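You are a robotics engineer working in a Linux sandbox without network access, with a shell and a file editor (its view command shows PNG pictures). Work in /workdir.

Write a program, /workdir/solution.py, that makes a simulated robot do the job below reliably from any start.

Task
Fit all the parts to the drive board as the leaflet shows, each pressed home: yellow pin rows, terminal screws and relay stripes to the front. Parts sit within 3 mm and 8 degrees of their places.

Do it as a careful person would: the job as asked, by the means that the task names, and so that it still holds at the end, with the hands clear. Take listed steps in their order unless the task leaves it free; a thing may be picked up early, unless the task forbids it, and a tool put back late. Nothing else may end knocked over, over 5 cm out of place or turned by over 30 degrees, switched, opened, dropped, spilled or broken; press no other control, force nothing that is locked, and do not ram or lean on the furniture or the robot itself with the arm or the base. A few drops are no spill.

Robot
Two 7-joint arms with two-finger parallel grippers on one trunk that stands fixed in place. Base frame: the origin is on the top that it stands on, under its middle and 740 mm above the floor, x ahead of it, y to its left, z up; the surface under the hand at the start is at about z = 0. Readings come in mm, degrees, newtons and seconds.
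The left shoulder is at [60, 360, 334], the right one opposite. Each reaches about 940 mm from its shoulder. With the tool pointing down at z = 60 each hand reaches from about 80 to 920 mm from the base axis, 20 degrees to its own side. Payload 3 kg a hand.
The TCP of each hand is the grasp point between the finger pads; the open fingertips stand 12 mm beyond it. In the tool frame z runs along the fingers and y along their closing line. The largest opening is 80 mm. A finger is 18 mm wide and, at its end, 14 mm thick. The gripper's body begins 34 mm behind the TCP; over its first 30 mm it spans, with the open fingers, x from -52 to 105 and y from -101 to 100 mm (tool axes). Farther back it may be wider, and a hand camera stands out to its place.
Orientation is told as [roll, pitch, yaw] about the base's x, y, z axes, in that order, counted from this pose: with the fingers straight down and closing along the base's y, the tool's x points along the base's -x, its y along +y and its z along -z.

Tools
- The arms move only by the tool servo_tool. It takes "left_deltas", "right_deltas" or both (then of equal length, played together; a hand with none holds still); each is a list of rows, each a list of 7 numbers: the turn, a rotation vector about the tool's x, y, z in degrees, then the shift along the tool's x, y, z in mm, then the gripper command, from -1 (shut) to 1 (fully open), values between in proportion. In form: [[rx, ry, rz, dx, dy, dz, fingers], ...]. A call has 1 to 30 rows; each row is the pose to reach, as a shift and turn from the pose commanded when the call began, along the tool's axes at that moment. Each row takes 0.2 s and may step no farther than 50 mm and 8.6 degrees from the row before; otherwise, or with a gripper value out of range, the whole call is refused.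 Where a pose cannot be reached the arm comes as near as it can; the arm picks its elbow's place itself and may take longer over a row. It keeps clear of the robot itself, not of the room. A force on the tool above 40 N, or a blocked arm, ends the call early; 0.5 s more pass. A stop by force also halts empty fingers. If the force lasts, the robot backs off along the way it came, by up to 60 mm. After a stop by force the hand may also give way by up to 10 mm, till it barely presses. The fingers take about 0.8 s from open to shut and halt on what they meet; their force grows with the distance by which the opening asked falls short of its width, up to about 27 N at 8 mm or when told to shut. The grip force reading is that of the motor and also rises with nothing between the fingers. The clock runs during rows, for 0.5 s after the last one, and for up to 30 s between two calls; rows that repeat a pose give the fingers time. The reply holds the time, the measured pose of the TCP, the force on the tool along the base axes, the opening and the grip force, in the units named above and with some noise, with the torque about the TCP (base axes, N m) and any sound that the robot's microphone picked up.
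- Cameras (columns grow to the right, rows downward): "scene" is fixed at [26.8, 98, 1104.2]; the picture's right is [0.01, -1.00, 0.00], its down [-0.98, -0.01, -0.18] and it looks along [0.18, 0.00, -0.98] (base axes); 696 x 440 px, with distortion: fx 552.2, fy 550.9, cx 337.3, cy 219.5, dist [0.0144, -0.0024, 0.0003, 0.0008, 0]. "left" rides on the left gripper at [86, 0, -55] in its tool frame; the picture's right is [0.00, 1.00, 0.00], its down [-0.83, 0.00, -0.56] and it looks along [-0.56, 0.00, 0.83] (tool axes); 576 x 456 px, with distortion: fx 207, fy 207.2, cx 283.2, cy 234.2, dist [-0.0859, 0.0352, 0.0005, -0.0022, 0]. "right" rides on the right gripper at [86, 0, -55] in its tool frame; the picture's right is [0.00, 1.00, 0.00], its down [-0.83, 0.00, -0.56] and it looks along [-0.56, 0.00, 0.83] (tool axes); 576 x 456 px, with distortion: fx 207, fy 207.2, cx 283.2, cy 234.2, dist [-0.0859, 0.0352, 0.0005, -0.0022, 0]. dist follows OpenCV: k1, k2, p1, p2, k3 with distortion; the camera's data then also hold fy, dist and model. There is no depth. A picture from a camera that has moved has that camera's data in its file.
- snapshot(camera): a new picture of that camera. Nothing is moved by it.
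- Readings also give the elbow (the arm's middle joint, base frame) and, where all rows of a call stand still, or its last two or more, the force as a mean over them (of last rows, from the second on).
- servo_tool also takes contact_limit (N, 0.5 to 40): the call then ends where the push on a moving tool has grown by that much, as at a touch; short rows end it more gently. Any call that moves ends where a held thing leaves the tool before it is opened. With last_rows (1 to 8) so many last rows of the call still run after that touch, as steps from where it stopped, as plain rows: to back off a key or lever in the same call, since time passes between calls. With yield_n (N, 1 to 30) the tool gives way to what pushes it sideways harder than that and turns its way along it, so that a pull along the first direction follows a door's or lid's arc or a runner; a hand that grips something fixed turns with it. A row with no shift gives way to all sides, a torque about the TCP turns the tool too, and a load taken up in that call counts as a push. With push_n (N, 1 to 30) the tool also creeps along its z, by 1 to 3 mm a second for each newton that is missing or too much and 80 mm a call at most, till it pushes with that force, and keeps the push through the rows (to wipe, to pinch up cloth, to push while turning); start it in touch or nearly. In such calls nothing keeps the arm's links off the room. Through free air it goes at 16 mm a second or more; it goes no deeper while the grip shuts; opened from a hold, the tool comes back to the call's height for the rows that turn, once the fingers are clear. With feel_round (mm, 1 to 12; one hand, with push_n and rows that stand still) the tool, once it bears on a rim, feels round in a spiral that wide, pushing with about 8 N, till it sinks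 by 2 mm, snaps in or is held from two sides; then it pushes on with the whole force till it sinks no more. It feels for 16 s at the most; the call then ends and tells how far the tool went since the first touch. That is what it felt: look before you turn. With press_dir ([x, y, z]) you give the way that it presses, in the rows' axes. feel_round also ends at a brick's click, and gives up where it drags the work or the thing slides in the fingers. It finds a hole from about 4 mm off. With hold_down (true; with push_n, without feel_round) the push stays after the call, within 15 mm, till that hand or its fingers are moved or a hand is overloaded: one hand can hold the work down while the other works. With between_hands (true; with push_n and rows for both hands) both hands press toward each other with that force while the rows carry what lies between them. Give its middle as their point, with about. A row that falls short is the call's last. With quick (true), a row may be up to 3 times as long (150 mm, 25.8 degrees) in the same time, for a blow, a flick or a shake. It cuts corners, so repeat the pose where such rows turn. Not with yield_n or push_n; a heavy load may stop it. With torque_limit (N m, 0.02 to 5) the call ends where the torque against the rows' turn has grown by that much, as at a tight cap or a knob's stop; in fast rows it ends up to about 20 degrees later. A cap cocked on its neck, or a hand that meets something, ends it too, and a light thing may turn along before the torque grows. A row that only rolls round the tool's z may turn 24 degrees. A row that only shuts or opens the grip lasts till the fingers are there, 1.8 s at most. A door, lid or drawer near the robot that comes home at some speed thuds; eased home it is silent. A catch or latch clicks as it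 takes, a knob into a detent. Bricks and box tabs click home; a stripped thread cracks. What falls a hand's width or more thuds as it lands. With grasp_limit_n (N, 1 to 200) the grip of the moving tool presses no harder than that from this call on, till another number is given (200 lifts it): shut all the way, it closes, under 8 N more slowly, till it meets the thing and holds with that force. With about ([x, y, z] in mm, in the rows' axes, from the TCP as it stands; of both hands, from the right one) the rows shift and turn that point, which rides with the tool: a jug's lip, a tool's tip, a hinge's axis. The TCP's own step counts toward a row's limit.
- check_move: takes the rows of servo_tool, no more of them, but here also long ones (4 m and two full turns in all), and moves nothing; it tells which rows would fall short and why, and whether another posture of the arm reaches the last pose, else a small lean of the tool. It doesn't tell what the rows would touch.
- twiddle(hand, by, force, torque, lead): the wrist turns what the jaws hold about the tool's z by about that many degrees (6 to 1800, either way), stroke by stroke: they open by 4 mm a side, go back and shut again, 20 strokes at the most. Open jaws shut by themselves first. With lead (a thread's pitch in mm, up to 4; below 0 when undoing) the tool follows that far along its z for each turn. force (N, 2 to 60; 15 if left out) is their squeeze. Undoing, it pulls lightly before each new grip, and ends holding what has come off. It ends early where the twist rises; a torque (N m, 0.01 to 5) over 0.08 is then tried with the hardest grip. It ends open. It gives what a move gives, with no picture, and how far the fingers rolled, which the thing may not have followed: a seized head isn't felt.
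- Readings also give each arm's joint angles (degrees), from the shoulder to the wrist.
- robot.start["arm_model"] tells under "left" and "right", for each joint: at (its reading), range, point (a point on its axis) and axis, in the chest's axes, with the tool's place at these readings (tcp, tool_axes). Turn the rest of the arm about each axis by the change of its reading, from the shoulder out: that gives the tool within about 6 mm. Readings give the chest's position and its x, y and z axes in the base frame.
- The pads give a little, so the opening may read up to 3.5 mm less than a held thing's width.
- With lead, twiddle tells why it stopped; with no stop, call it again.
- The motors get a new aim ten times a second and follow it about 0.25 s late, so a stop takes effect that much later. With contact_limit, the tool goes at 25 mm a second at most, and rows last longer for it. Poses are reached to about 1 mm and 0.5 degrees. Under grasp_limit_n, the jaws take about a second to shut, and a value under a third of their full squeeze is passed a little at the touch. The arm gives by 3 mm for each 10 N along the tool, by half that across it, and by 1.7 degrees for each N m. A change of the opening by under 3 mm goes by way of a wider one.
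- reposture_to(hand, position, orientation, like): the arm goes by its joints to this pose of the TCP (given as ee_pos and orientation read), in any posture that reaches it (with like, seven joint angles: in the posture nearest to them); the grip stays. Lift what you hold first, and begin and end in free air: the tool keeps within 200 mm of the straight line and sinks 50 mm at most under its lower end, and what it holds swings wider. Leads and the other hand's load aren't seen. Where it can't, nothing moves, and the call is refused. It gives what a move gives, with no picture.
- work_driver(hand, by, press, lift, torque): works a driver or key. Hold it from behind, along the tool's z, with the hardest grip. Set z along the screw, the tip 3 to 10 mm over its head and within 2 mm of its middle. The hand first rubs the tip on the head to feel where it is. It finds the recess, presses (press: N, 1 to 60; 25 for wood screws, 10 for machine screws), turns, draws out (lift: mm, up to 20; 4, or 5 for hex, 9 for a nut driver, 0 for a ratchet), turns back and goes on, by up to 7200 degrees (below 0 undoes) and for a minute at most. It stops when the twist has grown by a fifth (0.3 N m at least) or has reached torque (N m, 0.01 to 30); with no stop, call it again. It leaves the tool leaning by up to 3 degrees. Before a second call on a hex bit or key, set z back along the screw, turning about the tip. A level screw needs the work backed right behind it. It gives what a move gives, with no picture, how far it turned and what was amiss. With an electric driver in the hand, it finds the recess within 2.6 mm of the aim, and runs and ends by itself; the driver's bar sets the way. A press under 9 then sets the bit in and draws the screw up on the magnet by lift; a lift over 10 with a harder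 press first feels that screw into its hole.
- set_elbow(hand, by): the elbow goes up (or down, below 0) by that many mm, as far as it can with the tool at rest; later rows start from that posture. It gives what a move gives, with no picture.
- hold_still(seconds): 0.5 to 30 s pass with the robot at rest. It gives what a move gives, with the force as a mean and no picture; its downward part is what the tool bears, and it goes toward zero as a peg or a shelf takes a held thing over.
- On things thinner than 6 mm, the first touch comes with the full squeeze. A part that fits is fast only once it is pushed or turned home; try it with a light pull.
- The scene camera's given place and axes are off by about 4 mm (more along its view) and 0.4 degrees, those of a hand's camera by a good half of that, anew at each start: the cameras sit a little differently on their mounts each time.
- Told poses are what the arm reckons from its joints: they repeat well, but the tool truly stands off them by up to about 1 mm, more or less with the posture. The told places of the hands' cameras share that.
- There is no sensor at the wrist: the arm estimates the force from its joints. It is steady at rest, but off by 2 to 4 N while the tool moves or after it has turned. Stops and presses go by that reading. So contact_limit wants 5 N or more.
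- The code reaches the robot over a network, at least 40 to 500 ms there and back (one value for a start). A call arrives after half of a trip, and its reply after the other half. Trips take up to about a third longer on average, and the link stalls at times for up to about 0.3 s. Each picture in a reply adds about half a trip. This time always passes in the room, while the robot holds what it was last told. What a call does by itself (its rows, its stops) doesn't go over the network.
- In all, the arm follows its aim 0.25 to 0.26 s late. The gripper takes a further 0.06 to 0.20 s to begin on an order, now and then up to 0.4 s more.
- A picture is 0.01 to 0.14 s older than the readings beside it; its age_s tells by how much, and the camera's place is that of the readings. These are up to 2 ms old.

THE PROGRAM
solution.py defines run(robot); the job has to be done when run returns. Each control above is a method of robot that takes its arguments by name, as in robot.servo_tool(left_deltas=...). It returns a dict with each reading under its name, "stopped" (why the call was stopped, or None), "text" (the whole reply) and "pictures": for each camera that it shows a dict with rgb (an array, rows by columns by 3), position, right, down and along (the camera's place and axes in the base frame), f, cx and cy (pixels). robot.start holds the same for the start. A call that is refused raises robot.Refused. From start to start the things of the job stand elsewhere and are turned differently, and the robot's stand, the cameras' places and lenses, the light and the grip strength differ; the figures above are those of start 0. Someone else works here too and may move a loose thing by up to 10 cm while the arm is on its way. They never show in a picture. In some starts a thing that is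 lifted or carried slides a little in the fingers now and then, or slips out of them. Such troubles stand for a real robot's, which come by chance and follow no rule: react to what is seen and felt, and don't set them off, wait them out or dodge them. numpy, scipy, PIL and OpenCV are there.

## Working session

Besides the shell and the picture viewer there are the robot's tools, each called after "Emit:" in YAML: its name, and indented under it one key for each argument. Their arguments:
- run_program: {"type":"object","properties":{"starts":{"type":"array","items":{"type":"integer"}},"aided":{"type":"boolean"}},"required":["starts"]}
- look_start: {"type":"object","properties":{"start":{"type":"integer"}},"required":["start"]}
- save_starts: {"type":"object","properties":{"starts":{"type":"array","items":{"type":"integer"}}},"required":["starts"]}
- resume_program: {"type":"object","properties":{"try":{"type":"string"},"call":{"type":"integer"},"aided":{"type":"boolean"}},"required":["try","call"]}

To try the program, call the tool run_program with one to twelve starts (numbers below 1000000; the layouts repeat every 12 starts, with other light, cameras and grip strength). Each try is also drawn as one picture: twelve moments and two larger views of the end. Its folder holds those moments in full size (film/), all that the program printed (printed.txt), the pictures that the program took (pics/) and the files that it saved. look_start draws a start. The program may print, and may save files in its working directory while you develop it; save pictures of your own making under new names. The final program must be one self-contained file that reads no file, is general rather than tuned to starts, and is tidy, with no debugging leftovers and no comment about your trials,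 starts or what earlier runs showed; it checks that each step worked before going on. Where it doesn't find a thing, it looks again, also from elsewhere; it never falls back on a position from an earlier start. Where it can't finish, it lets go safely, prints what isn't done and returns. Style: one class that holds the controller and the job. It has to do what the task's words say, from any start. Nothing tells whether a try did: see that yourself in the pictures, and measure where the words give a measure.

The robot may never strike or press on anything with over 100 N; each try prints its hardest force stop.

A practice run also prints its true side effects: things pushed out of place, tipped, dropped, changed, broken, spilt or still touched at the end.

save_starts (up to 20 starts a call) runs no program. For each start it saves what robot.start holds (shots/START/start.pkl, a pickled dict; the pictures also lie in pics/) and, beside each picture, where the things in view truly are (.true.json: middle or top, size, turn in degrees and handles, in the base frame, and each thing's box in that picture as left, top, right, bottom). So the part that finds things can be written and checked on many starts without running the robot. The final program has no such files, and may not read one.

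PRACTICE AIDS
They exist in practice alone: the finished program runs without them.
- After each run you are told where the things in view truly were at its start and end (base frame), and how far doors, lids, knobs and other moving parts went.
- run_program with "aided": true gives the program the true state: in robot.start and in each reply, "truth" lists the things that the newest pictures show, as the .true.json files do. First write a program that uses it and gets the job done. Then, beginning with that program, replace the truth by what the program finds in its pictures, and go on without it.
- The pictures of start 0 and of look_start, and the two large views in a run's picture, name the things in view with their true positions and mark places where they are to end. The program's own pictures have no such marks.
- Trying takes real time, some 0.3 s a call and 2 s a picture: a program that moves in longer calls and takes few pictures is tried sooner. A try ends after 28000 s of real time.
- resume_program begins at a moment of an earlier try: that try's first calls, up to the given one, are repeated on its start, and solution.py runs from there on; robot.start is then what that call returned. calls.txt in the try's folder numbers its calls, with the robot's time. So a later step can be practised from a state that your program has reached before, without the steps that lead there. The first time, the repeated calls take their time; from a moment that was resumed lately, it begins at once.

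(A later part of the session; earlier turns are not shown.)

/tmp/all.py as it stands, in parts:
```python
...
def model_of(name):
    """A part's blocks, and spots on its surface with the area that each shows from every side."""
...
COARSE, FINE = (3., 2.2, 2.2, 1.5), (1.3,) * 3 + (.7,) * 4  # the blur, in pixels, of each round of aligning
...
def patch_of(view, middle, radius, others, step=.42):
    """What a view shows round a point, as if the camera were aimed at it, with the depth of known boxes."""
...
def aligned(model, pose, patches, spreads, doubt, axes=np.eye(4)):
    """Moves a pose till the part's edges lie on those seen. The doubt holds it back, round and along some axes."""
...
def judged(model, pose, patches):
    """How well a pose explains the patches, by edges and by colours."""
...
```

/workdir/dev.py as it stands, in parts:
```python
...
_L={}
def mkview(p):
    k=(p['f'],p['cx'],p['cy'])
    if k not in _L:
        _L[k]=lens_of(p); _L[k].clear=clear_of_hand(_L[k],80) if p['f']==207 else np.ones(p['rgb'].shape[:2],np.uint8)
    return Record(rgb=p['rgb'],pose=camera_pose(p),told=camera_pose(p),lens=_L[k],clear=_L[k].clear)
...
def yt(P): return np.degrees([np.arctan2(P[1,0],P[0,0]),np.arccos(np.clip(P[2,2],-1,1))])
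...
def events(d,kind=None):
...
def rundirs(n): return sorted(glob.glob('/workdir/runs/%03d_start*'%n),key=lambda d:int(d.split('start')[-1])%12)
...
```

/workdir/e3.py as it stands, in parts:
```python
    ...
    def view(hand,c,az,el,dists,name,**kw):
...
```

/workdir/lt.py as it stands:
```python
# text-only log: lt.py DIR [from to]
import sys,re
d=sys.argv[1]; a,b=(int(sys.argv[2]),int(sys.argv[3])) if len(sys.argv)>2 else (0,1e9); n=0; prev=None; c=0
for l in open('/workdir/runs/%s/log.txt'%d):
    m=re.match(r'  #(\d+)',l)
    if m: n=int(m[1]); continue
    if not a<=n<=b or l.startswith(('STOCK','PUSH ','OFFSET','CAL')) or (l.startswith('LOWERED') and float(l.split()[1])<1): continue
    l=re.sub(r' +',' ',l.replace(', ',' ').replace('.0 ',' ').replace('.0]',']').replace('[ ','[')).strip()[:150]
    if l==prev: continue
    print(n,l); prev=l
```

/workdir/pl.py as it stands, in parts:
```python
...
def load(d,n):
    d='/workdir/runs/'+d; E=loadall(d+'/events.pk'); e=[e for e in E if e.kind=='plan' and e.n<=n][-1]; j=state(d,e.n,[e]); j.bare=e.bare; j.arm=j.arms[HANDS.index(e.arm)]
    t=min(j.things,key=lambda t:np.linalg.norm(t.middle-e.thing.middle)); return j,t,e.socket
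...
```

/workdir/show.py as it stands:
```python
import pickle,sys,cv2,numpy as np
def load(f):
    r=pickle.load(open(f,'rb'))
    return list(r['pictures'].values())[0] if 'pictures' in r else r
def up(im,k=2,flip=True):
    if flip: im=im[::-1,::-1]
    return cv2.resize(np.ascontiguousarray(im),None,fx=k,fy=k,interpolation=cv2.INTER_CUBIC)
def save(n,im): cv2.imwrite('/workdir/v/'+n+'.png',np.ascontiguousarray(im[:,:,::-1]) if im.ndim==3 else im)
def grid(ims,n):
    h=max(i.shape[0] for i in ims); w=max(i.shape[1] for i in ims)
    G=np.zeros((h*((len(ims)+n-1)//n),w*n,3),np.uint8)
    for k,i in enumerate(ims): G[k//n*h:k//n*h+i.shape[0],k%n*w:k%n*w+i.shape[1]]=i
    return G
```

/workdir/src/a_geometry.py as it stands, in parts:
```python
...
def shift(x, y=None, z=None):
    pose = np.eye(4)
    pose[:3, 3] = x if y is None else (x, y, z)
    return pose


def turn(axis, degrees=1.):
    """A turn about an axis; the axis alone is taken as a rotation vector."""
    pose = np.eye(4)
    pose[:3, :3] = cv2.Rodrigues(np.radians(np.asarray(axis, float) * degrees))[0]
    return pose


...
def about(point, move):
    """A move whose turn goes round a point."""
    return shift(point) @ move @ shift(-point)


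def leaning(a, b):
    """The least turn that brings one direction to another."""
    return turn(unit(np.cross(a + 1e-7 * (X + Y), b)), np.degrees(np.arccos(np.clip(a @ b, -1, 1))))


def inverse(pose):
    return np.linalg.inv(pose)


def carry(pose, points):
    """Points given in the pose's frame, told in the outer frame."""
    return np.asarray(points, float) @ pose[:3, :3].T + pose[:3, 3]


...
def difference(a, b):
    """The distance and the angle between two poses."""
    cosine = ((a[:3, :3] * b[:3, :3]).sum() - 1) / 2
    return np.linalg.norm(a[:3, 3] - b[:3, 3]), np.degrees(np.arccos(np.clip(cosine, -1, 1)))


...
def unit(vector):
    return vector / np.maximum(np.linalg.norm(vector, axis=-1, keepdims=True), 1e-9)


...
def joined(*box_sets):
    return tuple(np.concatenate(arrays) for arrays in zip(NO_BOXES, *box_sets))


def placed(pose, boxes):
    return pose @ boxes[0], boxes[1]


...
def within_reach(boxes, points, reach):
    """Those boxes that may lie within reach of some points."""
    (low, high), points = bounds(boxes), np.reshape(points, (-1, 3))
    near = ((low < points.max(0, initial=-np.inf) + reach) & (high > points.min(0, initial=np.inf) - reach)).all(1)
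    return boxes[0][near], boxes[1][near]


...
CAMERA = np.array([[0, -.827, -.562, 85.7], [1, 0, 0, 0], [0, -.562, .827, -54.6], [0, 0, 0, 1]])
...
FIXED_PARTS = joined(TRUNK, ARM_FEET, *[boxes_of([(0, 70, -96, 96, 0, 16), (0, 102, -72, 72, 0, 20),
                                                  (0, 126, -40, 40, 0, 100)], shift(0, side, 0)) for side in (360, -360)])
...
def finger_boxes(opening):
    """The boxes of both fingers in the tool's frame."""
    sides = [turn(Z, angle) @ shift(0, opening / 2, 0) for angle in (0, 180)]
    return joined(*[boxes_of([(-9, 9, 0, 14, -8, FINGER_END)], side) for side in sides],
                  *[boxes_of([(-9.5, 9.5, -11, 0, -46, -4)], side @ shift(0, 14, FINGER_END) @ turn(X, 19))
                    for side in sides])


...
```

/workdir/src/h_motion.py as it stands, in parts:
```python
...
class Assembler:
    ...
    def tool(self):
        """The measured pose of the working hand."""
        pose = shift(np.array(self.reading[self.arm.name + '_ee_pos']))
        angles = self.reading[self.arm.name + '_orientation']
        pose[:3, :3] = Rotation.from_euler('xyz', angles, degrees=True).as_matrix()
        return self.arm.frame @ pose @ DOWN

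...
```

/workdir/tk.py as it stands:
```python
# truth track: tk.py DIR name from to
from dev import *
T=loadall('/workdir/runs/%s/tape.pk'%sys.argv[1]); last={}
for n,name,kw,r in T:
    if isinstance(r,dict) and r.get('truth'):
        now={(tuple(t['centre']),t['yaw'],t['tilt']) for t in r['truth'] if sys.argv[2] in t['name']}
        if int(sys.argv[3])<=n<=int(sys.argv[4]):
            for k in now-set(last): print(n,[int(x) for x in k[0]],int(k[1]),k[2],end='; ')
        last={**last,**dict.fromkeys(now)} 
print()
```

```bash
cd /workdir && python3 tk.py 026_start160 "black relay" 0 1300 | cut -c1-200 | tail -22; python3 lt.py 026_start160 1080 1270 | cut -c1-190 | tail -42
```

```text
0 [311, 119, 23] 93 0; 0 [291, 221, 12] -169 90; 1099 [291, 221, 12] -168 90; 1100 [291, 221, 42] -168 90; 1101 [291, 221, 41] -168 90; 1102 [455, 152, 49] 83 15; 1104 [455, 152, 19] 82 15; 1105 [451,
1120 AGAIN held d [-0. -0.2 -0. ] r [-0. 0.6 0. ] e1.3 c1.6 [322.4 347.8 70.4] [-89.7 0.8] TRUE [322 348 71] -90 0
1134 PUSHED 11.7 snap
1144 FIT black relay e0.8 c1.7 r0.74 a0 rest [321.1 347.9 39.9] [-88.9 0. ] TRUE [322 348 40] -90 1
1144 FILLED black relay
1144 FILL black relay 42 8
1150 FIT black relay e1.7 c1.2 r0.78 a0 rest [311.4 119. 22.4] [92.3 0. ] TRUE [311 119 23] 93 0
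1150 PLAN right x c2.9 w0.7 width 15.2 G [0. 0.4 31.3] [-10 0 s15]>[-10 0.1 s29] SOCKET
1155 AGAIN d [0.5 -0.4 -0.1] r [-0.2 0. -0.9] e1.7 c1.1 [310.9 118.6 22.4] [93.2 0. ] TRUE [311 119 23] 93 0
1159 AGAIN held d [2.2 -0.4 2.7] r [-0. 14.7 -0.1] e1.6 c1.5 [309.7 118.3 49.5] [92.4 14.7] TRUE [312 119 47] 93 2
1162 AGAIN held d [-0. 0.3 -0.1] r [0. 1.3 0. ] e0.7 c1.5 [279.6 348. 72.4] [-90.2 16.1] TRUE [278 348 70] -90 1
1176 PUSHED 2.7
1176 AGAIN held d [-0.2 -0.1 -0.2] r [-0. 0.5 -0. ] e0.2 c0.7 [281.7 348.7 49.1] [-90.3 0.6] TRUE [278 349 49] -90 24
1188 PUSHED 0.2
1188 AGAIN held d [-0.1 0.1 -0.1] r [0. 2.1 0. ] e0.2 c0.7 [278.1 349.3 52.2] [-90.5 2. ] TRUE [274 349 51] -90 24
1188 AGAIN held d [2.2 -0.1 2.7] r [-0. -1.8 -0. ] e0.3 c0.9 [278.2 349.3 51.6] [-90.5 18.5] TRUE [274 349 51] -90 24
1188 AGAIN held d [0.4 -0.1 0.5] r [-0. -4.6 0. ] e0.3 c0.8 [277.6 349.3 51.4] [-90.5 21.3] TRUE [274 349 51] -90 24
1188 AGAIN held d [-0.5 -0. -0.6] r [0. -0.9 -0. ] e0.3 c0.8 [277.3 349.2 49.7] [-90.5 17.6] TRUE [274 349 51] -90 24
1188 AGAIN held d [0. -0.1 0. ] r [0. 1. -0.] e0 c0.7 [277.5 349.3 46. ] [-90.5 15.7] TRUE [274 349 51] -90 24
1188 AGAIN held d [0.9 -0.1 1.2] r [-0. -3.6 -0. ] e0.3 c0.4 [277.8 349.4 41.5] [-90.5 20.3] TRUE [274 349 51] -90 24
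1188 AGAIN held d [-0.8 -0.1 -1. ] r [-0. -4. -0.] e0.3 c0.4 [277.2 349.3 41.3] [-90.5 20.7] TRUE [274 349 51] -90 24
1188 AGAIN held d [-1.2 -0.2 -1.5] r [-0. -4.6 -0. ] e0.2 c0.2 [277.1 349.3 38.9] [-90.5 21.3] TRUE [274 349 51] -90 24
1188 AGAIN held d [0.4 -0.1 0.5] r [-0. 3.6 -0. ] e-0.1 c0.3 [277.6 349.3 33.3] [-90.5 13.1] TRUE [274 349 51] -90 24
1203 PUSHED 4
1203 AGAIN held d [-1.2 0. -1.5] r [0. -3. 0.] e0.3 c0.7 [282.9 348.6 50.1] [-90.3 2.9] TRUE [279 348 48] -90 28
1214 PUSHED 0.3
1214 AGAIN held d [-0.2 0.1 -0.2] r [0. -0.1 0. ] e0.3 c0.7 [276.4 349.1 53.6] [-90.3 0.5] TRUE [273 349 51] -90 25
1226 PUSHED 0.5
1226 AGAIN held d [-0.2 0. -0.2] r [-0. -0.5 0. ] e0.2 c0.7 [278.1 351.2 53.7] [-90.1 0.8] TRUE [275 351 51] -90 26
1237 PUSHED -0
1237 AGAIN held d [0.1 0.1 0.2] r [0. -0.2 0. ] e0.4 c0.6 [274.7 349.1 53.7] [-89.9 0.6] TRUE [271 349 51] -90 25
1253 PUSHED 4.1
1253 AGAIN held d [-0.4 0.2 -0.4] r [0. 1.7 0. ] e0.1 c0.6 [286.4 347.6 47.4] [-90.5 2.4] TRUE [281 348 47] -90 35
1253 AGAIN held d [0.4 0.1 0.5] r [-0. -0.1 0. ] e0.1 c0.7 [286.5 347.8 46.9] [-90.5 14.2] TRUE [281 348 47] -90 35
1253 AGAIN held d [-0.4 0.3 -0.5] r [0. -0.7 0.1] e0.2 c0.7 [286.2 347.6 45.1] [-90.5 14.8] TRUE [281 348 47] -90 35
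1253 AGAIN held d [-0.2 0.3 -0.2] r [0. 0.8 0.1] e0.1 c0.7 [286.3 347.5 41.8] [-90.5 13.3] TRUE [281 348 47] -90 35
1253 AGAIN held d [0.8 0.6 1. ] r [0.1 4.2 0.1] e0.1 c0.8 [286.7 347.3 37.3] [-90.6 9.9] TRUE [281 348 47] -90 35
1253 AGAIN held d [-0.9 0.6 -1.1] r [0.1 5.4 0.1] e0.1 c0.8 [286. 347.3 36.9] [-90.6 8.7] TRUE [281 348 47] -90 35
1253 AGAIN held d [0.5 0.6 0.6] r [0.1 2.8 0.1] e0.1 c0.9 [286.6 347.3 31.8] [-90.6 11.3] TRUE [281 348 47] -90 35
1253 AGAIN held d [0.2 0.6 0.2] r [0.1 3.6 0.1] e0 c0.8 [286.4 347.3 29.2] [-90.6 10.5] TRUE [281 348 47] -90 35
1253 AGAIN held d [-1.6 0.6 -2. ] r [0.1 3.7 0.1] e0 c0.9 [285.7 347.3 29. ] [-90.6 10.4] TRUE [281 348 47] -90 35
1265 FIT black relay e-0.1 c0.6 r0.95 a2 rest [267.3 344.8 39.7] [82.9 90. ] TRUE [252 347 40] -90 65
1265 SETBACK the black relay is not where it was seen
```

```bash
cd /workdir && cat dev.py | head -70; grep -n "def aligned" -A42 src/e_vision.py; grep -n "def judged" -A40 src/e_vision.py; grep -n "^COARSE\|^FINE" src/e_vision.py; ls runs | tail -40 | tr '\n' ' '
```

```text
import os; os.environ["OMP_NUM_THREADS"]=os.environ["OPENBLAS_NUM_THREADS"]="1"
import glob,pickle,time,sys,json,os
_s=''.join(open(_f).read() for _f in sorted(glob.glob('/workdir/src/*.py'))); open('/tmp/all.py','w').write(_s); exec(compile(_s,'/tmp/all.py','exec'))
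from show import *
np.set_printoptions(suppress=True,precision=2,linewidth=200,legacy="1.25")
_L={}
def mkview(p):
    k=(p['f'],p['cx'],p['cy'])
    if k not in _L:
        _L[k]=lens_of(p); _L[k].clear=clear_of_hand(_L[k],80) if p['f']==207 else np.ones(p['rgb'].shape[:2],np.uint8)
    return Record(rgb=p['rgb'],pose=camera_pose(p),told=camera_pose(p),lens=_L[k],clear=_L[k].clear)
def start(s): return pickle.load(open(f'/workdir/shots/{s}/start.pkl','rb'))
def closeup(v,c,half=20,n=256,up=Z):
    "virtual pinhole view aimed at c"
    c=np.array(c,float); d=unit(c-v.pose[:3,3]); r=unit(np.cross(d,up)); u=np.cross(d,r)
    g=np.linspace(-half,half,n)
    return cv2.remap(v.rgb,project(v,c+g[None,:,None]*r+g[:,None,None]*u).astype(np.float32),None,cv2.INTER_CUBIC)
def loadv(f):
    r=pickle.load(open(f,'rb')); cam=list(r['pictures'])[0]; v=mkview(r['pictures'][cam]); v.r=r; v.hand=cam; v.name=os.path.basename(f)[:-4]
    if cam!='scene':
        v.clear=clearc(round(r['last'][cam+'_grip_width']))
        v.tool=shift(np.array(r['last'][cam+'_ee_pos'])); v.tool[:3,:3]=Rotation.from_euler('xyz',r['last'][cam+'_orientation'],degrees=True).as_matrix(); v.tool=v.tool@DOWN
    return v
def views(pat): return [loadv(f) for f in sorted(glob.glob(pat+'.pkl'))]
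def calviews(pat,sub):
    V=views(pat+sub); c=pickle.load(open(pat+'.cal','rb'))
    for v in V: v.pose=c['poses'].get(v.name,shift(-c['b'])@v.pose@c['mount'])
    return V
def ortho(V,o,ex,ey,u0,u1,v0,v1,S,tick=5,gamma=.6,fingers=True):
    us=np.arange(u0,u1,S); vs=np.arange(v1,v0,-S)
    P=np.array(o)+us[None,:,None]*np.array(ex)+vs[:,None,None]*np.array(ey)
    acc=0;W=1e-9
    for v in V:
        px=project(v,P); res=np.minimum(np.linalg.norm(np.gradient(px,axis=0),axis=-1),np.linalg.norm(np.gradient(px,axis=1),axis=-1))/S
        w=(inside(v,px,2)&~(fingers&(px[...,1]>285)&(abs(px[...,0]-283)>70))&(px[...,1]<405))*res**3
        acc=acc+cv2.remap(v.rgb,px.astype(np.float32),None,cv2.INTER_CUBIC)*w[...,None]; W=W+w[...,None]
    im=(255*(acc/W/255)**gamma).astype(np.uint8)
    for u in np.arange(np.ceil(u0/tick)*tick,u1,tick):
        x=int(round((u-u0)/S)); big=abs(u/tick)%(4 if tick==5 else 5)<.01; im[:10 if big else 5,x:x+1]=(255,255,0); im[-5:,x:x+1]=(255,255,0)
        if big: cv2.putText(im,'%g'%u,(x-8,22),0,.4,(255,255,0)); im[::8,x:x+1]=(255,0,255)
    for w in np.arange(np.ceil(v0/tick)*tick,v1,tick):
        y=int(round((v1-w)/S)); big=abs(w/tick)%(4 if tick==5 else 5)<.01; im[y:y+1,:10 if big else 5]=(255,255,0); im[y:y+1,-5:]=(255,255,0)
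        if big: cv2.putText(im,'%g'%w,(12,y+4),0,.4,(255,255,0)); im[y:y+1,::8]=(255,0,255)
    return im
def sheet(name,items,n=300,cols=6):
    ims=[]
    for pat,sub,half in items:
        for v in calviews('runs/008_start'+pat,sub):
            im=closeup(v,v.r['thing']['centre'],half,n).astype(float); im=(255*np.clip(im/np.percentile(im,99.5),0,1)**.7).astype(np.uint8); cv2.putText(im,v.name[-8:],(2,14),0,.5,(255,255,0)); ims.append(im)
    save(name,grid(ims,cols))
def overlay(model,pose,patch,k=3,n=None):
    im=patch.rgb.astype(float); im=(255*np.clip(im/max(np.percentile(im,99.5),1),0,1)**.7).astype(np.uint8); im=cv2.resize(im,None,fx=k,fy=k,interpolation=cv2.INTER_CUBIC)
    N=len(im); p=Record(pose=patch.pose,half=(N-1)/2,focal=patch.focal*k); r,c=(np.indices((N,N))-p.half)/p.focal; p.rays=np.array([c,r,1+0*r],np.float32)
    f=cast(p,pose,model.low,model.high,cv2.resize(patch.depth,(N,N),interpolation=cv2.INTER_NEAREST)+np.float32(1.5))
    e=(f!=np.roll(f,1,0))|(f!=np.roll(f,1,1)); im[e]=im[e]*.4+np.array([0,153,153]); 
    return cv2.resize(im,(n,n),interpolation=cv2.INTER_AREA) if n else im
SETS=[('12/right',4),('12/right',8),('12/right',9),('12/right',11),('12/right',12),('12/right',0),('3/left',1),('3/left',2),('3/right',5),('3/right',14),('6/left',1),('6/left',0)]
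def yt(P): return np.degrees([np.arctan2(P[1,0],P[0,0]),np.arccos(np.clip(P[2,2],-1,1))])
@functools.cache
def clearc(w): return clear_of_hand([l for k,l in _L.items() if k[0]==207][0],w)
def stack(V,P):
    I=[];M=[]
    for v in V:
        px=project(v,P); I.append(sample(v.rgb,px)); M.append(in_sight(v,px))
    return np.array(I),np.array(M)

WALL=[550,550,550,550,800,650,750,700,750,650,650,650]
def loadall(f):
    out=[]; f=open(f,'rb')
    while True:
214:def aligned(model, pose, patches, spreads, doubt, axes=np.eye(4)):
215-    """Moves a pose till the part's edges lie on those seen. The doubt holds it back, round and along some axes."""
216-    moved, hold = np.zeros(6), np.diag(1 / np.square(doubt))
217-    for spread in spreads:
218-        curvature, slope = hold.copy(), -hold @ moved
219-        pivot = shift(carry(pose, model.middle) - axes[:3, 3]) @ axes
220-        for patch in patches:
221-            colours, depth, regions = drawn(model, pose, patch)
222-            tone = np.dstack([patch.tone, .5 * patch.evidence[model.colours[0]]])
223-            guess = painted(tone, patch.valid, regions)
224-            np.maximum(guess[..., 3], .5, out=guess[..., 3], where=colours == model.colours[0])
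225-            np.minimum(guess[..., 3], 0, out=guess[..., 3], where=colours < 0)
226-            guess = blurred(guess, np.hypot(spread, patch.softness))
227-            window = np.ones((2 * int(spread + patch.softness + .8) + 1,) * 2, np.uint8)
228-            nearest = cv2.erode(np.where(colours < 0, np.float32(1e5), depth), window)
229-            used = (nearest < cv2.erode(patch.depth, window) + 1.5) & patch.valid
230-            if used.sum() < 50:
231-                continue
232-            miss = (blurred(tone, spread) - guess)[used]
233-            across, down = (cv2.Sobel(guess, -1, *way, scale=1 / 8)[used] for way in ((1, 0), (0, 1)))
234-            rays, distance = patch.rays[:, used].T, nearest[used][:, None]
235-            to_pivot = inverse(pivot) @ patch.pose
236-            pull = np.stack([-across, -down, across * rays[:, :1] + down * rays[:, 1:2]], -1)
237-            pull = (pull * (patch.focal / distance)[..., None]) @ to_pivot[:3, :3].T
238-            arms = np.radians(carry(to_pivot, rays * distance))[:, None]
239-            rates = np.concatenate([np.cross(arms, pull), pull], -1)
240-            squares = dot(miss, miss)
241-            weights = 1 / (squares + 4 * np.median(squares) + .5 * (dot(across, across) + dot(down, down)) + .01)
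242-            weighted = (rates * weights[:, None, None] / 30).reshape(-1, 6).T
243-            curvature += weighted @ rates.reshape(-1, 6)
244-            slope += weighted @ miss.ravel() * 1.6
245-        step = np.linalg.solve(curvature, slope)
246-        step /= max(1, np.abs(step / (5, 5, 5, 1, 1, 1)).max())
247-        moved += step
248-        pose = pivot @ nudge(step) @ inverse(pivot) @ pose
249-    return pose
250-
251-
252-def judged(model, pose, patches):
253-    """How well a pose explains the patches, by edges and by colours."""
254-    edges = colour = area = 0.
255-    for patch in patches:
256-        colours, _, regions = drawn(model, pose, patch)
252:def judged(model, pose, patches):
253-    """How well a pose explains the patches, by edges and by colours."""
254-    edges = colour = area = 0.
255-    for patch in patches:
256-        colours, _, regions = drawn(model, pose, patch)
257-        seen = blurred(patch.tone, .7)
258-        misses = [seen - blurred(painted(patch.tone, patch.valid, split), np.hypot(.7, patch.softness))
259-                  for split in (patch.regions, regions)]
260-        without, with_part = (np.log(dot(miss, miss) + .3) for miss in misses)
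261-        edges += (without - with_part)[patch.valid].sum()
262-        shown = (colours >= 0) & patch.valid
263-        colour += np.take_along_axis(patch.evidence, colours[None], 0)[0][shown].sum()
264-        area += shown.sum()
265-    return Record(model=model, pose=pose, middle=carry(pose, model.middle), edges=edges / (area + 50),
266-                  colour=colour / (area + 50), score=(edges + colour) * patches[0].step ** 2 / len(patches))
267-
268-
269-def glimpsed(model, views, middle, others, random):
270-    """A rough fit of a part that lies somewhere near a point, with its merit."""
271-    patches = [patch_of(view, middle, model.radius + 12, others, .9) for view in views]
272-    poses = [aligned(model, pose, patches, (1.5, 1.5, 1, .7), (.01 if resting else 10,) * 2 + (30, 10, 10, 10))
273-             for pose, resting in first_guesses(model, patches, middle, others, random, 2)]
274-    fits = [judged(model, pose, patches) for pose in poses]
275-    for fit in fits:
276-        fit.score /= 1 + (misplacement(model, fit.pose, others) / 6) ** 2
277-    best = max(fits, key=lambda fit: fit.score)
278-    best.merit = best.score / model.area * np.clip(.3 + best.colour / 4, .1, .5)
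279-    return best
280-
281-
282-def turned_by(model, a, b):
283-    """The angle between two poses of a part, less a half turn where that makes no difference."""
284-    return min(difference(a, b @ twin)[1] for twin in model.twins)
285-
286-
287-def fitted(model, views, middle, others, random, expected=()):
288-    """The best fit of a part that lies near a point, with the share of its score that a rival pose gets.
289-
290-    Poses that rest level or are expected are favoured; those that float or sink are not.
291-    """
292-    patches = [patch_of(view, middle, model.radius + 8, others) for view in views]
44:COARSE, FINE = (3., 2.2, 2.2, 1.5), (1.3,) * 3 + (.7,) * 4  # the blur, in pixels, of each round of aligning
020_start110 020_start112 020_start114 020_start115 020_start116 020_start120 021_start121 021_start123 021_start124 021_start125 021_start127 021_start129 021_start130 021_start131 022_start132 022_start134 022_start136 022_start137 022_start138 022_start139 022_start140 022_start141 023_start134 024_start134 025_start144 025_start146 025_start147 025_start148 025_start150 025_start151 025_start153 025_start155 026_start157 026_start159 026_start160 026_start161 026_start162 026_start164 026_start166 026_start167 
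```

```bash
cd /workdir && sed -n 70,100p dev.py; cat t17.py | head -24; cat one.py | head -20; grep -ln "'again'" *.py; df -h /workdir | tail -1
```

```text
    while True:
        try: out.append(pickle.load(f))
        except Exception: return out
def events(d,kind=None):
    "events of a run folder, views restored"
    st=pickle.load(open(d+'/tape.pk','rb'))[3]
    lens={h:lens_of(dict(st['pictures'][h],rgb=np.zeros((456,576,3)))) for h in HANDS}
    files=picfiles(d)
    def fat(x):
        if isinstance(x,dict) and 'view' in x: return Record(number=x['view'],hand=x['hand'],pose=x['pose'],told=x['told'],clear=cv2.imdecode(x['clear'],0),lens=lens[x['hand']],rgb=np.ascontiguousarray(cv2.imread(files.get(x['view'],d+'/pics/000_%s.png'%x['hand']))[...,::-1]))
        if isinstance(x,dict) and 'model' in x: return model_of(x['model'])
        if isinstance(x,Record): return Record(**{k:fat(v) for k,v in vars(x).items()})
        if isinstance(x,(list,tuple)): return type(x)(fat(v) for v in x)
        return x
    return [fat(e) for e in loadall(d+'/events.pk') if kind is None or e.kind==kind]
def wire(v,B,k=2,im=None,col=(255,0,255)):
    if im is None: im=cv2.resize((255*(v.rgb/255)**.6).astype(np.uint8),None,fx=k,fy=k,interpolation=cv2.INTER_CUBIC)
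    for P,h in zip(*B):
        C=carry(P,CORNERS*h)
        for i in range(8):
            for j in range(i):
                if abs(CORNERS[i]-CORNERS[j]).sum()==2:
                    px=project(v,np.linspace(C[i],C[j],int(np.linalg.norm(C[i]-C[j])/1.5)+12)); px=((px[inside(v,px)]+.5)*k).astype(int); im[px[:,1],px[:,0]]=col
    return im
def rundirs(n): return sorted(glob.glob('/workdir/runs/%03d_start*'%n),key=lambda d:int(d.split('start')[-1])%12)
def startno(d): return int(d.split('start')[-1])
def picfiles(d):
    F=sorted(glob.glob(d+'/pics/*.png'),key=lambda f:int(os.path.basename(f).split('_')[0])); N=[n for n,name,kw,r in loadall(d+'/tape.pk') if name=='snapshot']
    return dict(zip(N,F[len(F)-len(N):]))
TR=pickle.load(open('/workdir/truth.pkl','rb'))
def topx(P): return np.stack([(1000-P[...,1])/4,(920-P[...,0])/4],-1)
# reposture refusals vs. my metrics
from dev import *
def state(d,n,E=None):
    T=loadall(d+'/tape.pk'); r=[r for k,name,kw,r in T if k<=n and isinstance(r,dict) and 'time' in r][-1]
    j=Assembler(Record(start=dict(start(0)))); j.reading=r
    e=[e for e in E or loadall(d+'/events.pk') if e.n<=n][-1]; j.walls,j.clutter,j.supports,j.board,j.things=e.walls,e.clutter,e.supports,e.board,[Record(**{**vars(t),'model':model_of(t.model['model'])}) for t in e.things]
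    for j.arm in j.arms: j.arm.aim,j.arm.rest,j.arm.opening=j.tool(),j.joints(),j.width()
    return j
if __name__=='__main__':
  for d in sum((rundirs(int(a)) for a in sys.argv[1:]),[]):
    T=loadall(d+'/tape.pk'); E=loadall(d+'/events.pk'); j=state(d,E[0].n,E); last=T[0][3]; ok=[]
    for n,name,kw,r in T:
        if name=='reposture_to':
            h=kw['hand']; a=j.arms[HANDS.index(h)]; o=j.arms[1-HANDS.index(h)]; o.rest=np.array(last[o.name+'_joint angles']); q0,q1=np.array(last[h+'_joint angles']),np.array(kw['like']); Q=np.linspace(q0,q1,30); tl,c=arm_shape(h,Q)
            g=tool_gap(tl,hand_boxes(0),joined(j.fixed,j.walls,j.clutter,j.supports),200); s=j.slack(a,Q); ow=own_gap(tl,c)
            m=(g[0],g.min(),g[-1],s.min(),s[-1],ow.min(),ow[-1],joint_room(q1).min(),tl[:,2,3].min()-min(tl[[0,-1],2,3]))
            if isinstance(r,str): print(n,h[0],q0.round().astype(int),q1.round().astype(int),np.round(kw['position']),np.round(m).astype(int),r[:12],last[h+'_grip_width'])
            else: ok.append(m)
        if isinstance(r,dict) and 'time' in r: last=r
    print(len(ok),np.sort(ok,0)[:3].round())
# kinematic sim of one socket over seeds: one.py L socket_index x y seeds
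from t21 import *
def one(seed):
    L,k,x,y=map(int,sys.argv[1:5]); j=sim(L,seed); me=min((t for t in j.things if t.model.name==SOCKETS[k].name),key=lambda t:np.hypot(*(t.middle[:2]-(x,y)))); used=[me]
    for s in SOCKETS[:k]:
        t=next(t for t in j.things if t.model.name==s.name and not any(t is u for u in used)); used.append(t); t.true=j.home(s); t.snapped=True; j.note(t,t.true,True)
    T=time.time(); r=j.fill(SOCKETS[k]); print(seed,r,j.robot.n,'%.0fs'%(time.time()-T),' '.join(o for o in OUT if o!='!swung')[:600],flush=True)
Pool(2).map(one,range(int(sys.argv[5])),1)
e10.py
sf.py
solution.py
/dev/vda        252G  7.4G   74G  10% /
```

```bash
cd /workdir && cat > hd.py <<'EOF'
# dataset of hold checks
from dev import *
from multiprocessing import Pool
def err(model,pose,t): return np.linalg.norm(carry(pose,model.middle)-t['centre']),abs(yt(pose)[1]-t['tilt'])
def one(d):
    out=[]; seen=set(); taken=None; n=0
    for e in events(d,'again'):
        if not e.held: taken=None; continue
        if e.view.number in seen: continue
        seen.add(e.view.number); first=taken is None; n+=1
        if first: taken=inverse(e.tool)@e.pose
        T=[t for t in e.truth or [] if t['name']==e.model.name]
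        if not T: continue
        t=min(T,key=lambda t:np.linalg.norm(e.fit.middle-t['centre'])); a=err(e.model,e.fit.pose,t); b=difference(e.fit.pose,e.pose)
        if a[0]<40 and (a[0]>2.5 or a[1]>5 or b[0]>1.5 or b[1]>4 or e.fit.edges<.4):
            out.append(Record(d=d[-12:],n=e.n,rgb=cv2.imencode('.png',e.view.rgb)[1],vpose=e.view.pose,hand=e.view.hand,name=e.model.name,pose=e.pose,taken=taken,tool=e.tool,width=e.width,t=t,first=first,ground=within_reach(joined(e.walls,e.supports,FIXED_PARTS),e.fit.middle,60),lens=pickle.load(open(d+'/tape.pk','rb'))[3]['pictures'][e.view.hand]))
    return n,out
if __name__=='__main__':
    R=Pool(2).map(one,sum((rundirs(k) for k in (20,21,22,25,26)),[]),1); D=sum((r[1] for r in R),[]); print(sum(r[0] for r in R),len(D)); pickle.dump(D,open('v/hold.pk','wb'))
EOF
time python3 hd.py
cat > he.py <<'EOF'
from hd import *
D=pickle.load(open('v/hold.pk','rb'))
def viewof(e):
    v=mkview(dict(e.lens,rgb=cv2.imdecode(e.rgb,1))); v.pose=e.vpose; v.clear=np.ones_like(v.clear); return v
def again(e,v,model,pose,doubt,axes):
    middle, fingers = carry(pose, model.middle), placed(e.tool, finger_boxes(round(e.width + .5)))
    patches = [patch_of(v, middle, model.radius + 8, joined(e.ground, fingers))]
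    return judged(model, aligned(model, pose, patches, COARSE + FINE, doubt, axes), patches)
def fits(e):
    v=viewof(e); m=model_of(e.name); axes = e.tool @ leaning(Z, unit((carry(e.taken, m.middle) - CAMERA[:3, 3]) * (1, 0, 1)))
    S=[('p',e.pose)]+[(s,shift(0,0,-s)@e.tool@e.taken) for s in range(0,int(m.radius),3)]+[('r%d'%a,e.tool@about(6*Z,turn(Y,a))@e.taken) for a in (-40,-20,20,40)]
    out=[]
    for k,P in S:
        f=again(e,v,m,P,(.3,3,.3,3,.3,.1),axes); out.append(Record(k=k,pose=f.pose,edges=f.edges,colour=f.colour,score=f.score,err=err(m,f.pose,e.t),moved=difference(f.pose,P),off=difference(f.pose,e.pose)))
    _L.clear()
    return out
if __name__=='__main__': pickle.dump(Pool(2).map(fits,D,4),open('v/holdf.pk','wb'))
EOF
sed -i 's/^from hd import \*/from hd import *\nfrom dev import _L/' he.py; time python3 he.py
```

```text
963 81
real	0m22.833s
user	0m38.413s
sys	0m2.244s

real	0m44.507s
user	1m22.347s
sys	0m3.099s
```

```bash
cd /workdir && cat > hf.py <<'EOF'
from hd import *
D=pickle.load(open('v/hold.pk','rb')); F=pickle.load(open('v/holdf.pk','rb'))
s=lambda f:'%s e%.1f c%.1f S%.0f E%.0f/%.0f'%(f.k,f.edges,f.colour,f.score,*f.err)
for e,f in zip(D,F):
    be=max(f,key=lambda f:f.edges); bs=max(f,key=lambda f:f.score); bt=min(f,key=lambda f:f.err[0]+f.err[1]/3)
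    bad=lambda f:f.err[0]>2.5 or f.err[1]>5
    if bad(f[0]) or bad(be) or bad(bs): print(e.d[-3:],e.n,e.name[:7],'off%.0f/%.0f'%tuple(f[0].off),s(f[0]),'|E',s(be),'|S','=' if bs is be else s(bs),'|T',s(bt) if bad(be) and bt is not f[0] and bad(f[0]) else '')
EOF
python3 hf.py
```

```text
110 711 blue bl off1/0 p e1.6 c1.5 S921 E1/7 |E 3 e1.6 c1.5 S945 E4/7 |S 6 e1.6 c1.5 S952 E6/8 |T 0 e1.6 c1.5 S921 E1/7
112 1049 green t off2/3 p e0.7 c0.7 S476 E1/2 |E 3 e0.7 c0.7 S488 E2/3 |S 6 e0.7 c0.8 S505 E4/4 |T 
114 755 blue bl off2/1 p e2.1 c1.0 S975 E1/2 |E 6 e2.1 c1.0 S982 E2/1 |S r-20 e2.1 c1.1 S1009 E3/15 |T 
115 423 red dri off0/1 p e0.3 c-0.1 S25 E0/0 |E 12 e1.4 c-0.9 S121 E13/0 |S 6 e1.4 c-0.8 S124 E8/0 |T 
116 547 red dri off0/1 p e1.9 c0.6 S834 E3/2 |E p e1.9 c0.6 S834 E3/2 |S = |T 6 e1.8 c-0.1 S578 E3/1
123 375 blue pr off1/2 p e0.5 c-0.9 S-218 E4/7 |E 0 e0.9 c-0.6 S129 E3/7 |S = |T 0 e0.9 c-0.6 S129 E3/7
125 293 purple  off0/0 p e0.3 c0.7 S381 E1/1 |E p e0.3 c0.7 S381 E1/1 |S 3 e0.2 c0.7 S406 E3/1 |T 
127 582 red dri off1/1 p e0.3 c0.2 S80 E1/0 |E 3 e0.8 c0.3 S207 E4/1 |S = |T 
130 483 red dri off1/0 p e0.4 c1.2 S361 E0/0 |E r40 e0.4 c0.5 S177 E7/41 |S p e0.4 c1.2 S361 E0/0 |T 
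137 243 purple  off3/1 p e0.4 c0.3 S276 E3/3 |E r-40 e0.5 c0.2 S297 E6/38 |S 6 e0.4 c0.4 S334 E7/3 |T 
137 927 black r off2/1 p e-0.0 c1.0 S639 E16/1 |E 18 e0.5 c1.6 S1290 E1/3 |S 21 e0.5 c1.6 S1313 E2/1 |T 
138 722 red bla off1/4 p e0.7 c1.1 S427 E1/4 |E 6 e0.8 c1.1 S468 E4/5 |S = |T 
139 190 white r off2/2 p e1.0 c1.1 S749 E1/0 |E r40 e1.6 c0.7 S376 E8/34 |S p e1.0 c1.1 S749 E1/0 |T 
139 200 white r off1/5 p e0.4 c0.9 S500 E2/13 |E r40 e1.0 c0.1 S114 E13/19 |S r-20 e0.4 c0.9 S641 E1/1 |T r-20 e0.4 c0.9 S641 E1/1
140 603 red dri off2/0 p e0.2 c-0.5 S-72 E5/6 |E 6 e0.9 c0.9 S482 E6/7 |S 9 e0.9 c0.9 S486 E9/7 |T 0 e0.2 c-0.5 S-72 E5/6
146 1303 green t off0/1 p e0.2 c0.7 S331 E1/1 |E r20 e0.4 c0.5 S316 E3/15 |S p e0.2 c0.7 S331 E1/1 |T 
146 1458 red dri off1/0 p e0.4 c0.9 S296 E1/0 |E r20 e0.4 c0.5 S215 E4/20 |S p e0.4 c0.9 S296 E1/0 |T 
147 466 yellow  off2/1 p e1.2 c1.1 S729 E1/0 |E r20 e1.3 c1.0 S724 E3/18 |S r-20 e1.2 c1.2 S758 E2/18 |T 
147 911 black r off5/4 p e-0.1 c0.6 S323 E12/4 |E 15 e0.7 c1.3 S1274 E1/2 |S = |T 
148 1034 black r off3/3 p e1.4 c0.7 S1180 E2/0 |E 3 e1.5 c0.7 S1225 E3/0 |S = |T 
150 454 red dri off3/0 p e1.1 c0.9 S556 E3/0 |E 6 e1.1 c1.1 S606 E1/1 |S = |T 
151 196 white r off0/2 p e0.2 c1.1 S507 E3/0 |E r40 e1.2 c-0.5 S123 E11/37 |S p e0.2 c1.1 S507 E3/0 |T 0 e0.2 c1.1 S507 E3/0
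151 256 purple  off1/1 p e1.2 c0.6 S495 E3/1 |E r40 e1.4 c0.1 S168 E8/40 |S 3 e1.4 c0.7 S545 E2/0 |T 3 e1.4 c0.7 S545 E2/0
151 286 purple  off1/2 p e2.1 c0.0 S681 E3/1 |E 3 e2.3 c0.1 S750 E4/0 |S = |T 0 e2.1 c0.0 S681 E3/1
151 415 red dri off1/1 p e0.2 c0.5 S125 E1/0 |E 12 e1.2 c-0.7 S119 E14/0 |S 3 e1.2 c-0.5 S153 E7/0 |T 
151 465 red dri off0/1 p e0.4 c1.1 S386 E1/0 |E r40 e0.6 c0.5 S223 E8/39 |S p e0.4 c1.1 S386 E1/0 |T 
151 832 orange  off1/1 p e2.3 c1.3 S784 E3/2 |E 3 e2.3 c1.2 S780 E3/2 |S p e2.3 c1.3 S784 E3/2 |T 3 e2.3 c1.2 S780 E3/2
151 860 orange  off2/0 p e1.2 c1.2 S371 E2/8 |E p e1.2 c1.2 S371 E2/8 |S = |T 0 e1.2 c1.2 S371 E2/8
157 133 white r off4/10 p e1.3 c1.4 S1314 E2/8 |E p e1.3 c1.4 S1314 E2/8 |S = |T 3 e0.6 c1.5 S912 E2/1
157 145 white r off0/0 p e0.7 c0.9 S741 E1/14 |E r20 e1.4 c1.3 S738 E4/13 |S 0 e1.3 c1.2 S1005 E2/4 |T 0 e1.3 c1.2 S1005 E2/4
157 165 white r off4/12 p e1.3 c1.3 S1279 E2/10 |E p e1.3 c1.3 S1279 E2/10 |S = |T 3 e0.6 c1.4 S901 E2/2
157 175 white r off0/0 p e0.8 c0.8 S766 E3/15 |E r20 e1.6 c1.2 S744 E4/14 |S 0 e1.5 c1.4 S1141 E1/1 |T 0 e1.5 c1.4 S1141 E1/1
157 191 white r off4/12 p e1.3 c1.3 S1274 E2/12 |E p e1.3 c1.3 S1274 E2/12 |S = |T 6 e0.4 c1.0 S607 E5/1
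157 201 white r off1/0 p e0.7 c0.8 S750 E3/14 |E 0 e1.5 c1.4 S1147 E1/1 |S = |T 
157 211 white r off0/0 p e0.8 c0.9 S816 E3/14 |E 0 e1.5 c1.3 S1139 E0/2 |S = |T 
157 221 white r off1/2 p e0.6 c0.8 S695 E2/13 |E r20 e1.4 c1.2 S708 E5/14 |S 0 e1.3 c1.3 S1027 E1/1 |T 0 e1.3 c1.3 S1027 E1/1
157 231 white r off0/0 p e0.8 c0.9 S824 E3/14 |E r20 e1.5 c1.4 S1097 E2/1 |S = |T 
157 242 white r off0/0 p e0.8 c0.8 S768 E3/15 |E r20 e1.4 c1.4 S999 E2/2 |S 3 e1.2 c1.2 S1000 E2/5 |T 
157 252 white r off0/0 p e0.9 c0.9 S854 E3/15 |E r20 e1.6 c1.4 S1119 E2/0 |S = |T 
157 268 white r off4/12 p e1.3 c1.3 S1322 E3/11 |E p e1.3 c1.3 S1322 E3/11 |S = |T 3 e0.5 c1.4 S903 E2/7
157 279 white r off1/1 p e0.8 c0.8 S769 E3/14 |E 0 e1.5 c1.4 S1152 E1/1 |S = |T 
157 289 white r off1/2 p e0.8 c0.8 S770 E2/14 |E 15 e1.7 c-1.3 S12 E13/2 |S 0 e1.4 c1.3 S1071 E1/1 |T 0 e1.4 c1.3 S1071 E1/1
157 499 red dri off2/0 p e0.7 c0.3 S220 E2/1 |E 6 e0.7 c0.2 S244 E6/1 |S 3 e0.7 c0.3 S250 E4/1 |T 
160 1160 black r off7/15 p e1.6 c1.5 S1863 E4/13 |E 3 e1.8 c1.5 S1995 E2/7 |S = |T 6 e1.7 c1.3 S1880 E1/2
160 1163 black r off0/1 p e0.7 c1.5 S1254 E3/15 |E p e0.7 c1.5 S1254 E3/15 |S 3 e0.6 c1.5 S1267 E1/8 |T 6 e0.6 c1.3 S1159 E1/1
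160 1177 black r off0/0 p e0.2 c0.7 S576 E4/23 |E r-40 e0.5 c0.5 S609 E5/28 |S 0 e0.4 c0.9 S818 E4/3 |T r-20 e0.1 c0.8 S594 E2/8
160 1189 black r off1/2 p e0.2 c0.7 S526 E4/22 |E 3 e0.3 c0.8 S732 E4/3 |S r-20 e0.2 c0.9 S732 E2/4 |T r-20 e0.2 c0.9 S732 E2/4
160 1204 black r off2/3 p e0.3 c0.7 S547 E4/25 |E 3 e0.4 c0.9 S783 E4/5 |S 0 e0.4 c0.9 S801 E4/6 |T 3 e0.4 c0.9 S783 E4/5
160 1215 black r off0/0 p e0.3 c0.7 S543 E4/25 |E r-20 e0.4 c0.9 S818 E2/2 |S = |T 
160 1227 black r off0/1 p e0.2 c0.7 S538 E4/25 |E 3 e0.4 c0.8 S784 E3/4 |S r-20 e0.4 c0.9 S787 E2/1 |T r-20 e0.4 c0.9 S787 E2/1
160 1238 black r off0/0 p e0.4 c0.6 S610 E5/24 |E r-40 e0.8 c0.6 S823 E7/33 |S r-20 e0.5 c0.8 S847 E2/2 |T r-20 e0.5 c0.8 S847 E2/2
160 1254 black r off1/2 p e0.1 c0.6 S400 E5/33 |E r-20 e0.3 c0.9 S748 E3/4 |S = |T r-20 e0.3 c0.9 S748 E3/4
160 1711 black r off2/6 p e1.2 c-0.1 S690 E1/6 |E 3 e1.2 c-0.1 S668 E4/4 |S r40 e0.9 c0.6 S872 E10/38 |T 
160 1714 black r off3/10 p e1.9 c0.8 S1642 E2/9 |E p e1.9 c0.8 S1642 E2/9 |S r-20 e1.9 c1.0 S1660 E5/13 |T 3 e1.8 c0.9 S1625 E2/4
160 1727 black r off3/1 p e-0.0 c0.5 S126 E5/8 |E 12 e0.0 c0.4 S26 E15/2 |S r40 e0.0 c0.8 S362 E10/15 |T 0 e-0.1 c0.6 S150 E3/2
161 658 purple  off0/0 p e0.6 c0.5 S479 E3/15 |E 6 e1.3 c0.3 S71 E9/14 |S 3 e0.7 c0.5 S485 E6/15 |T r20 e0.6 c0.5 S481 E1/3
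162 729 red dri off0/3 p e0.0 c-0.4 S-73 E2/47 |E r-40 e0.1 c0.4 S74 E16/4 |S = |T r-20 e0.0 c0.3 S62 E4/26
162 731 red dri off0/2 p e0.5 c-0.3 S42 E2/42 |E p e0.5 c-0.3 S42 E2/42 |S = |T r20 e0.4 c-1.0 S-136 E3/21
162 759 red dri off2/7 p e1.7 c0.2 S591 E1/8 |E p e1.7 c0.2 S591 E1/8 |S = |T 3 e0.7 c-0.4 S83 E3/2
164 319 red dri off2/1 p e0.5 c0.7 S245 E1/1 |E r20 e1.4 c-0.6 S223 E7/21 |S p e0.5 c0.7 S245 E1/1 |T 
164 587 red dri off0/3 p e0.9 c1.0 S668 E2/5 |E 9 e1.1 c1.1 S749 E7/5 |S = |T 3 e1.0 c1.1 S711 E1/5
164 730 yellow  off2/2 p e1.2 c1.3 S778 E1/1 |E r20 e1.2 c1.2 S768 E2/19 |S 3 e1.2 c1.3 S784 E1/1 |T 
167 632 blue bl off1/5 p e1.3 c-0.3 S245 E0/6 |E p e1.3 c-0.3 S245 E0/6 |S = |T 0 e1.3 c-0.3 S245 E0/6
```

```bash
cd /workdir && python3 lt.py 026_start157 115 330 | grep -v "^[0-9]* \(LOWERED\|OFFSET\|STOCK\|PUSH \)" | cut -c1-180 | head -60
```

```text
117 FIT white radio module e1.7 c1.6 r0.73 a0 [415.7 84.5 9.1] [-12.7 16.7] TRUE [416 84 9] -13 16
117 PLAN right y c3.6 w1.6 width 20.3 G [-0.1 0. 19. ] [12 0.1 s10]>[-5 0.5 s15] SOCKET
124 AGAIN d [-0. -0. -0.] r [-0. 0. 0.1] e1.2 c1.6 [415.8 84.5 9.1] [-12.8 16.7] TRUE [416 84 9] -13 16
128 AGAIN held d [-0.3 -0.2 -0.4] r [-0. 0.5 -0. ] e0.8 c0.7 [416.5 86. 39.6] [-12.8 17.1] TRUE [417 86 40] -12 16
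132 AGAIN held d [-1.8 -0.3 -2.3] r [-0.1 -10.4 -0. ] e1.3 c1.4 [277.3 96.7 62.7] [-90.4 10.2] TRUE [277 98 61] -90 2
144 PUSHED 4.5
144 AGAIN held d [0.2 0.1 0.2] r [0. -0. 0.] e0.7 c0.9 [278.4 99. 34.1] [-90.2 0.3] TRUE [278 100 34] -90 14
152 FIT white radio module e1.5 c1.7 r0.63 a0 [277.8 99.2 33.2] [-90. 14.7] TRUE [278 99 33] -90 15
152 PLAN right y c2.2 w1.6 width 20.3 G [-0.1 0. 19. ] [10 0.1 s15]>[-5 0.5 s15] SOCKET
157 AGAIN d [0.2 0.2 0. ] r [0. 0. -0.2] e1.5 c1.6 [278.1 99.4 33.2] [-89.8 14.7] TRUE [278 99 33] -90 15
162 AGAIN held d [-0. -0.1 -0.1] r [-0. -0.9 -0. ] e1.1 c1.6 [277.8 98.8 62.8] [-90.1 13.8] TRUE [278 99 63] -89 15
164 AGAIN held d [-1.8 -0.2 -2.3] r [-0. -11.8 -0. ] e1.3 c1.3 [277.2 96.4 62.8] [-90.2 11.5] TRUE [277 98 61] -90 1
174 PUSHED 4.1
174 AGAIN held d [-0.2 0.2 -0.3] r [0. -0.3 0. ] e0.8 c0.8 [278.1 97.5 34.6] [-89.8 0.2] TRUE [278 100 33] -90 15
182 FIT white radio module e1.9 c1.6 r0.72 a0 [278.3 99.6 33.3] [-89.4 15.2] TRUE [278 99 33] -90 16
182 PLAN right y c2.2 w1.6 width 20.3 G [-0.1 0. 19. ] [10 0.1 s15]>[-5 0.5 s15] SOCKET
184 AGAIN d [0.2 -0.1 0. ] r [0. 0. -0.] e1.4 c1.6 [278.1 99.8 33.3] [-89.4 15.2] TRUE [278 99 33] -90 16
188 AGAIN held d [-0.1 -0.2 -0.1] r [-0. -0.8 -0.1] e1.4 c1.5 [277.5 99.4 63.1] [-89.3 14.4] TRUE [277 99 63] -89 16
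190 AGAIN held d [-1.6 0. -2. ] r [-0. -11.6 0. ] e1.3 c1.3 [276.8 96.5 62.8] [-89.8 11.7] TRUE [277 98 61] -90 0
200 PUSHED 4.3
200 AGAIN held d [-0.4 0.1 -0.5] r [0. 0.1 0. ] e0.7 c0.8 [278.1 98.3 35.1] [-90.3 0.5] TRUE [278 101 33] -90 15
210 PUSHED 3.6
210 AGAIN held d [0. 0. 0.] r [0. -0.3 -0. ] e0.8 c0.9 [278.3 96.8 34.8] [-90.2 0.6] TRUE [278 99 33] -90 15
220 PUSHED 2.9
220 AGAIN held d [0.3 -0.1 0.4] r [-0. 1.9 -0. ] e0.6 c0.8 [277.9 100.4 35.1] [-90. 2.1] TRUE [278 102 34] -90 15
230 PUSHED 4.8
230 AGAIN held d [-0.3 0.1 -0.4] r [0. -0.5 -0. ] e0.8 c0.9 [278.6 97.8 34.7] [-89.9 0.2] TRUE [278 100 33] -90 14
241 PUSHED 5.1
241 AGAIN held d [-0.2 0.1 -0.3] r [0. -0.1 -0. ] e0.8 c0.8 [277.9 98. 34.9] [-90.4 0.2] TRUE [278 100 33] -90 15
251 PUSHED 5
251 AGAIN held d [0.1 0. 0.1] r [0. 0.3 -0. ] e0.9 c0.9 [278.4 96. 33.8] [-90. 0.5] TRUE [278 98 32] -90 15
259 FIT white radio module e1.6 c1.7 r0.85 a0 [278.2 98.2 31.9] [-90.1 14.8] TRUE [278 98 32] -90 15
259 PLAN right y c2.4 w2 width 20.3 G [-0.2 0. 20. ] [10 0.1 s15]>[-5 0.2 s15] SOCKET
261 AGAIN d [0.4 0. 0.1] r [0. -0. -0.1] e1.4 c1.6 [278.3 98.6 31.9] [-90. 14.8] TRUE [278 98 32] -90 15
265 AGAIN held d [0.1 -0.2 0.1] r [-0. -1. -0.] e1 c1.6 [279.1 97.6 62. ] [-90. 13.7] TRUE [279 97 62] -90 15
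267 AGAIN held d [-1.7 -0.1 -2.2] r [-0. -12.1 0. ] e1.3 c1.3 [278.1 96.1 62.8] [-89.9 11.9] TRUE [278 98 61] -90 1
278 PUSHED 4.1
278 AGAIN held d [-0.4 -0. -0.5] r [0. -1.3 -0. ] e0.8 c0.8 [278.3 97.1 34.9] [-90. 0.9] TRUE [278 99 33] -90 15
288 PUSHED 3.6
288 AGAIN held d [0.2 0.1 0.3] r [-0. 2.3 0. ] e0.8 c0.8 [278.2 98.1 34.3] [-90.2 2.7] TRUE [278 100 33] -90 17
300 FIT white radio module e1.6 c1.6 r0.71 a0 [278.1 100.3 33.5] [-89.7 16.1] TRUE [278 100 34] -90 16
300 PLAN right y c2.3 w1.6 width 20.3 G [-0.1 0. 19. ] [-11 0.1 s11]>[5 0.5 s13] SOCKET
302 AGAIN d [0. -0. -0.] r [-0.1 -0. -0.5] e1.1 c1.6 [278.2 100.2 33.5] [-89.2 16.1] TRUE [278 100 34] -90 16
307 AGAIN held d [0. 0. 0.] r [0. -2. -0.] e0.6 c0.9 [277.4 100.3 62.7] [-89.8 18. ] TRUE [277 100 63] -90 16
309 AGAIN held d [0. -0.1 0. ] r [0. -0.1 -0. ] e0.7 c1.4 [277.3 98.5 60.6] [-89.9 0.2] TRUE [277 98 61] -90 1
319 PUSHED 8.5 snap
326 FIT white radio module e1.2 c1.8 r0.65 a0 rest [278.1 98.3 30. ] [-90. 0.] TRUE [278 98 30] -90 1
326 FILLED white radio module
326 FILL purple gyro module -8 -42
```

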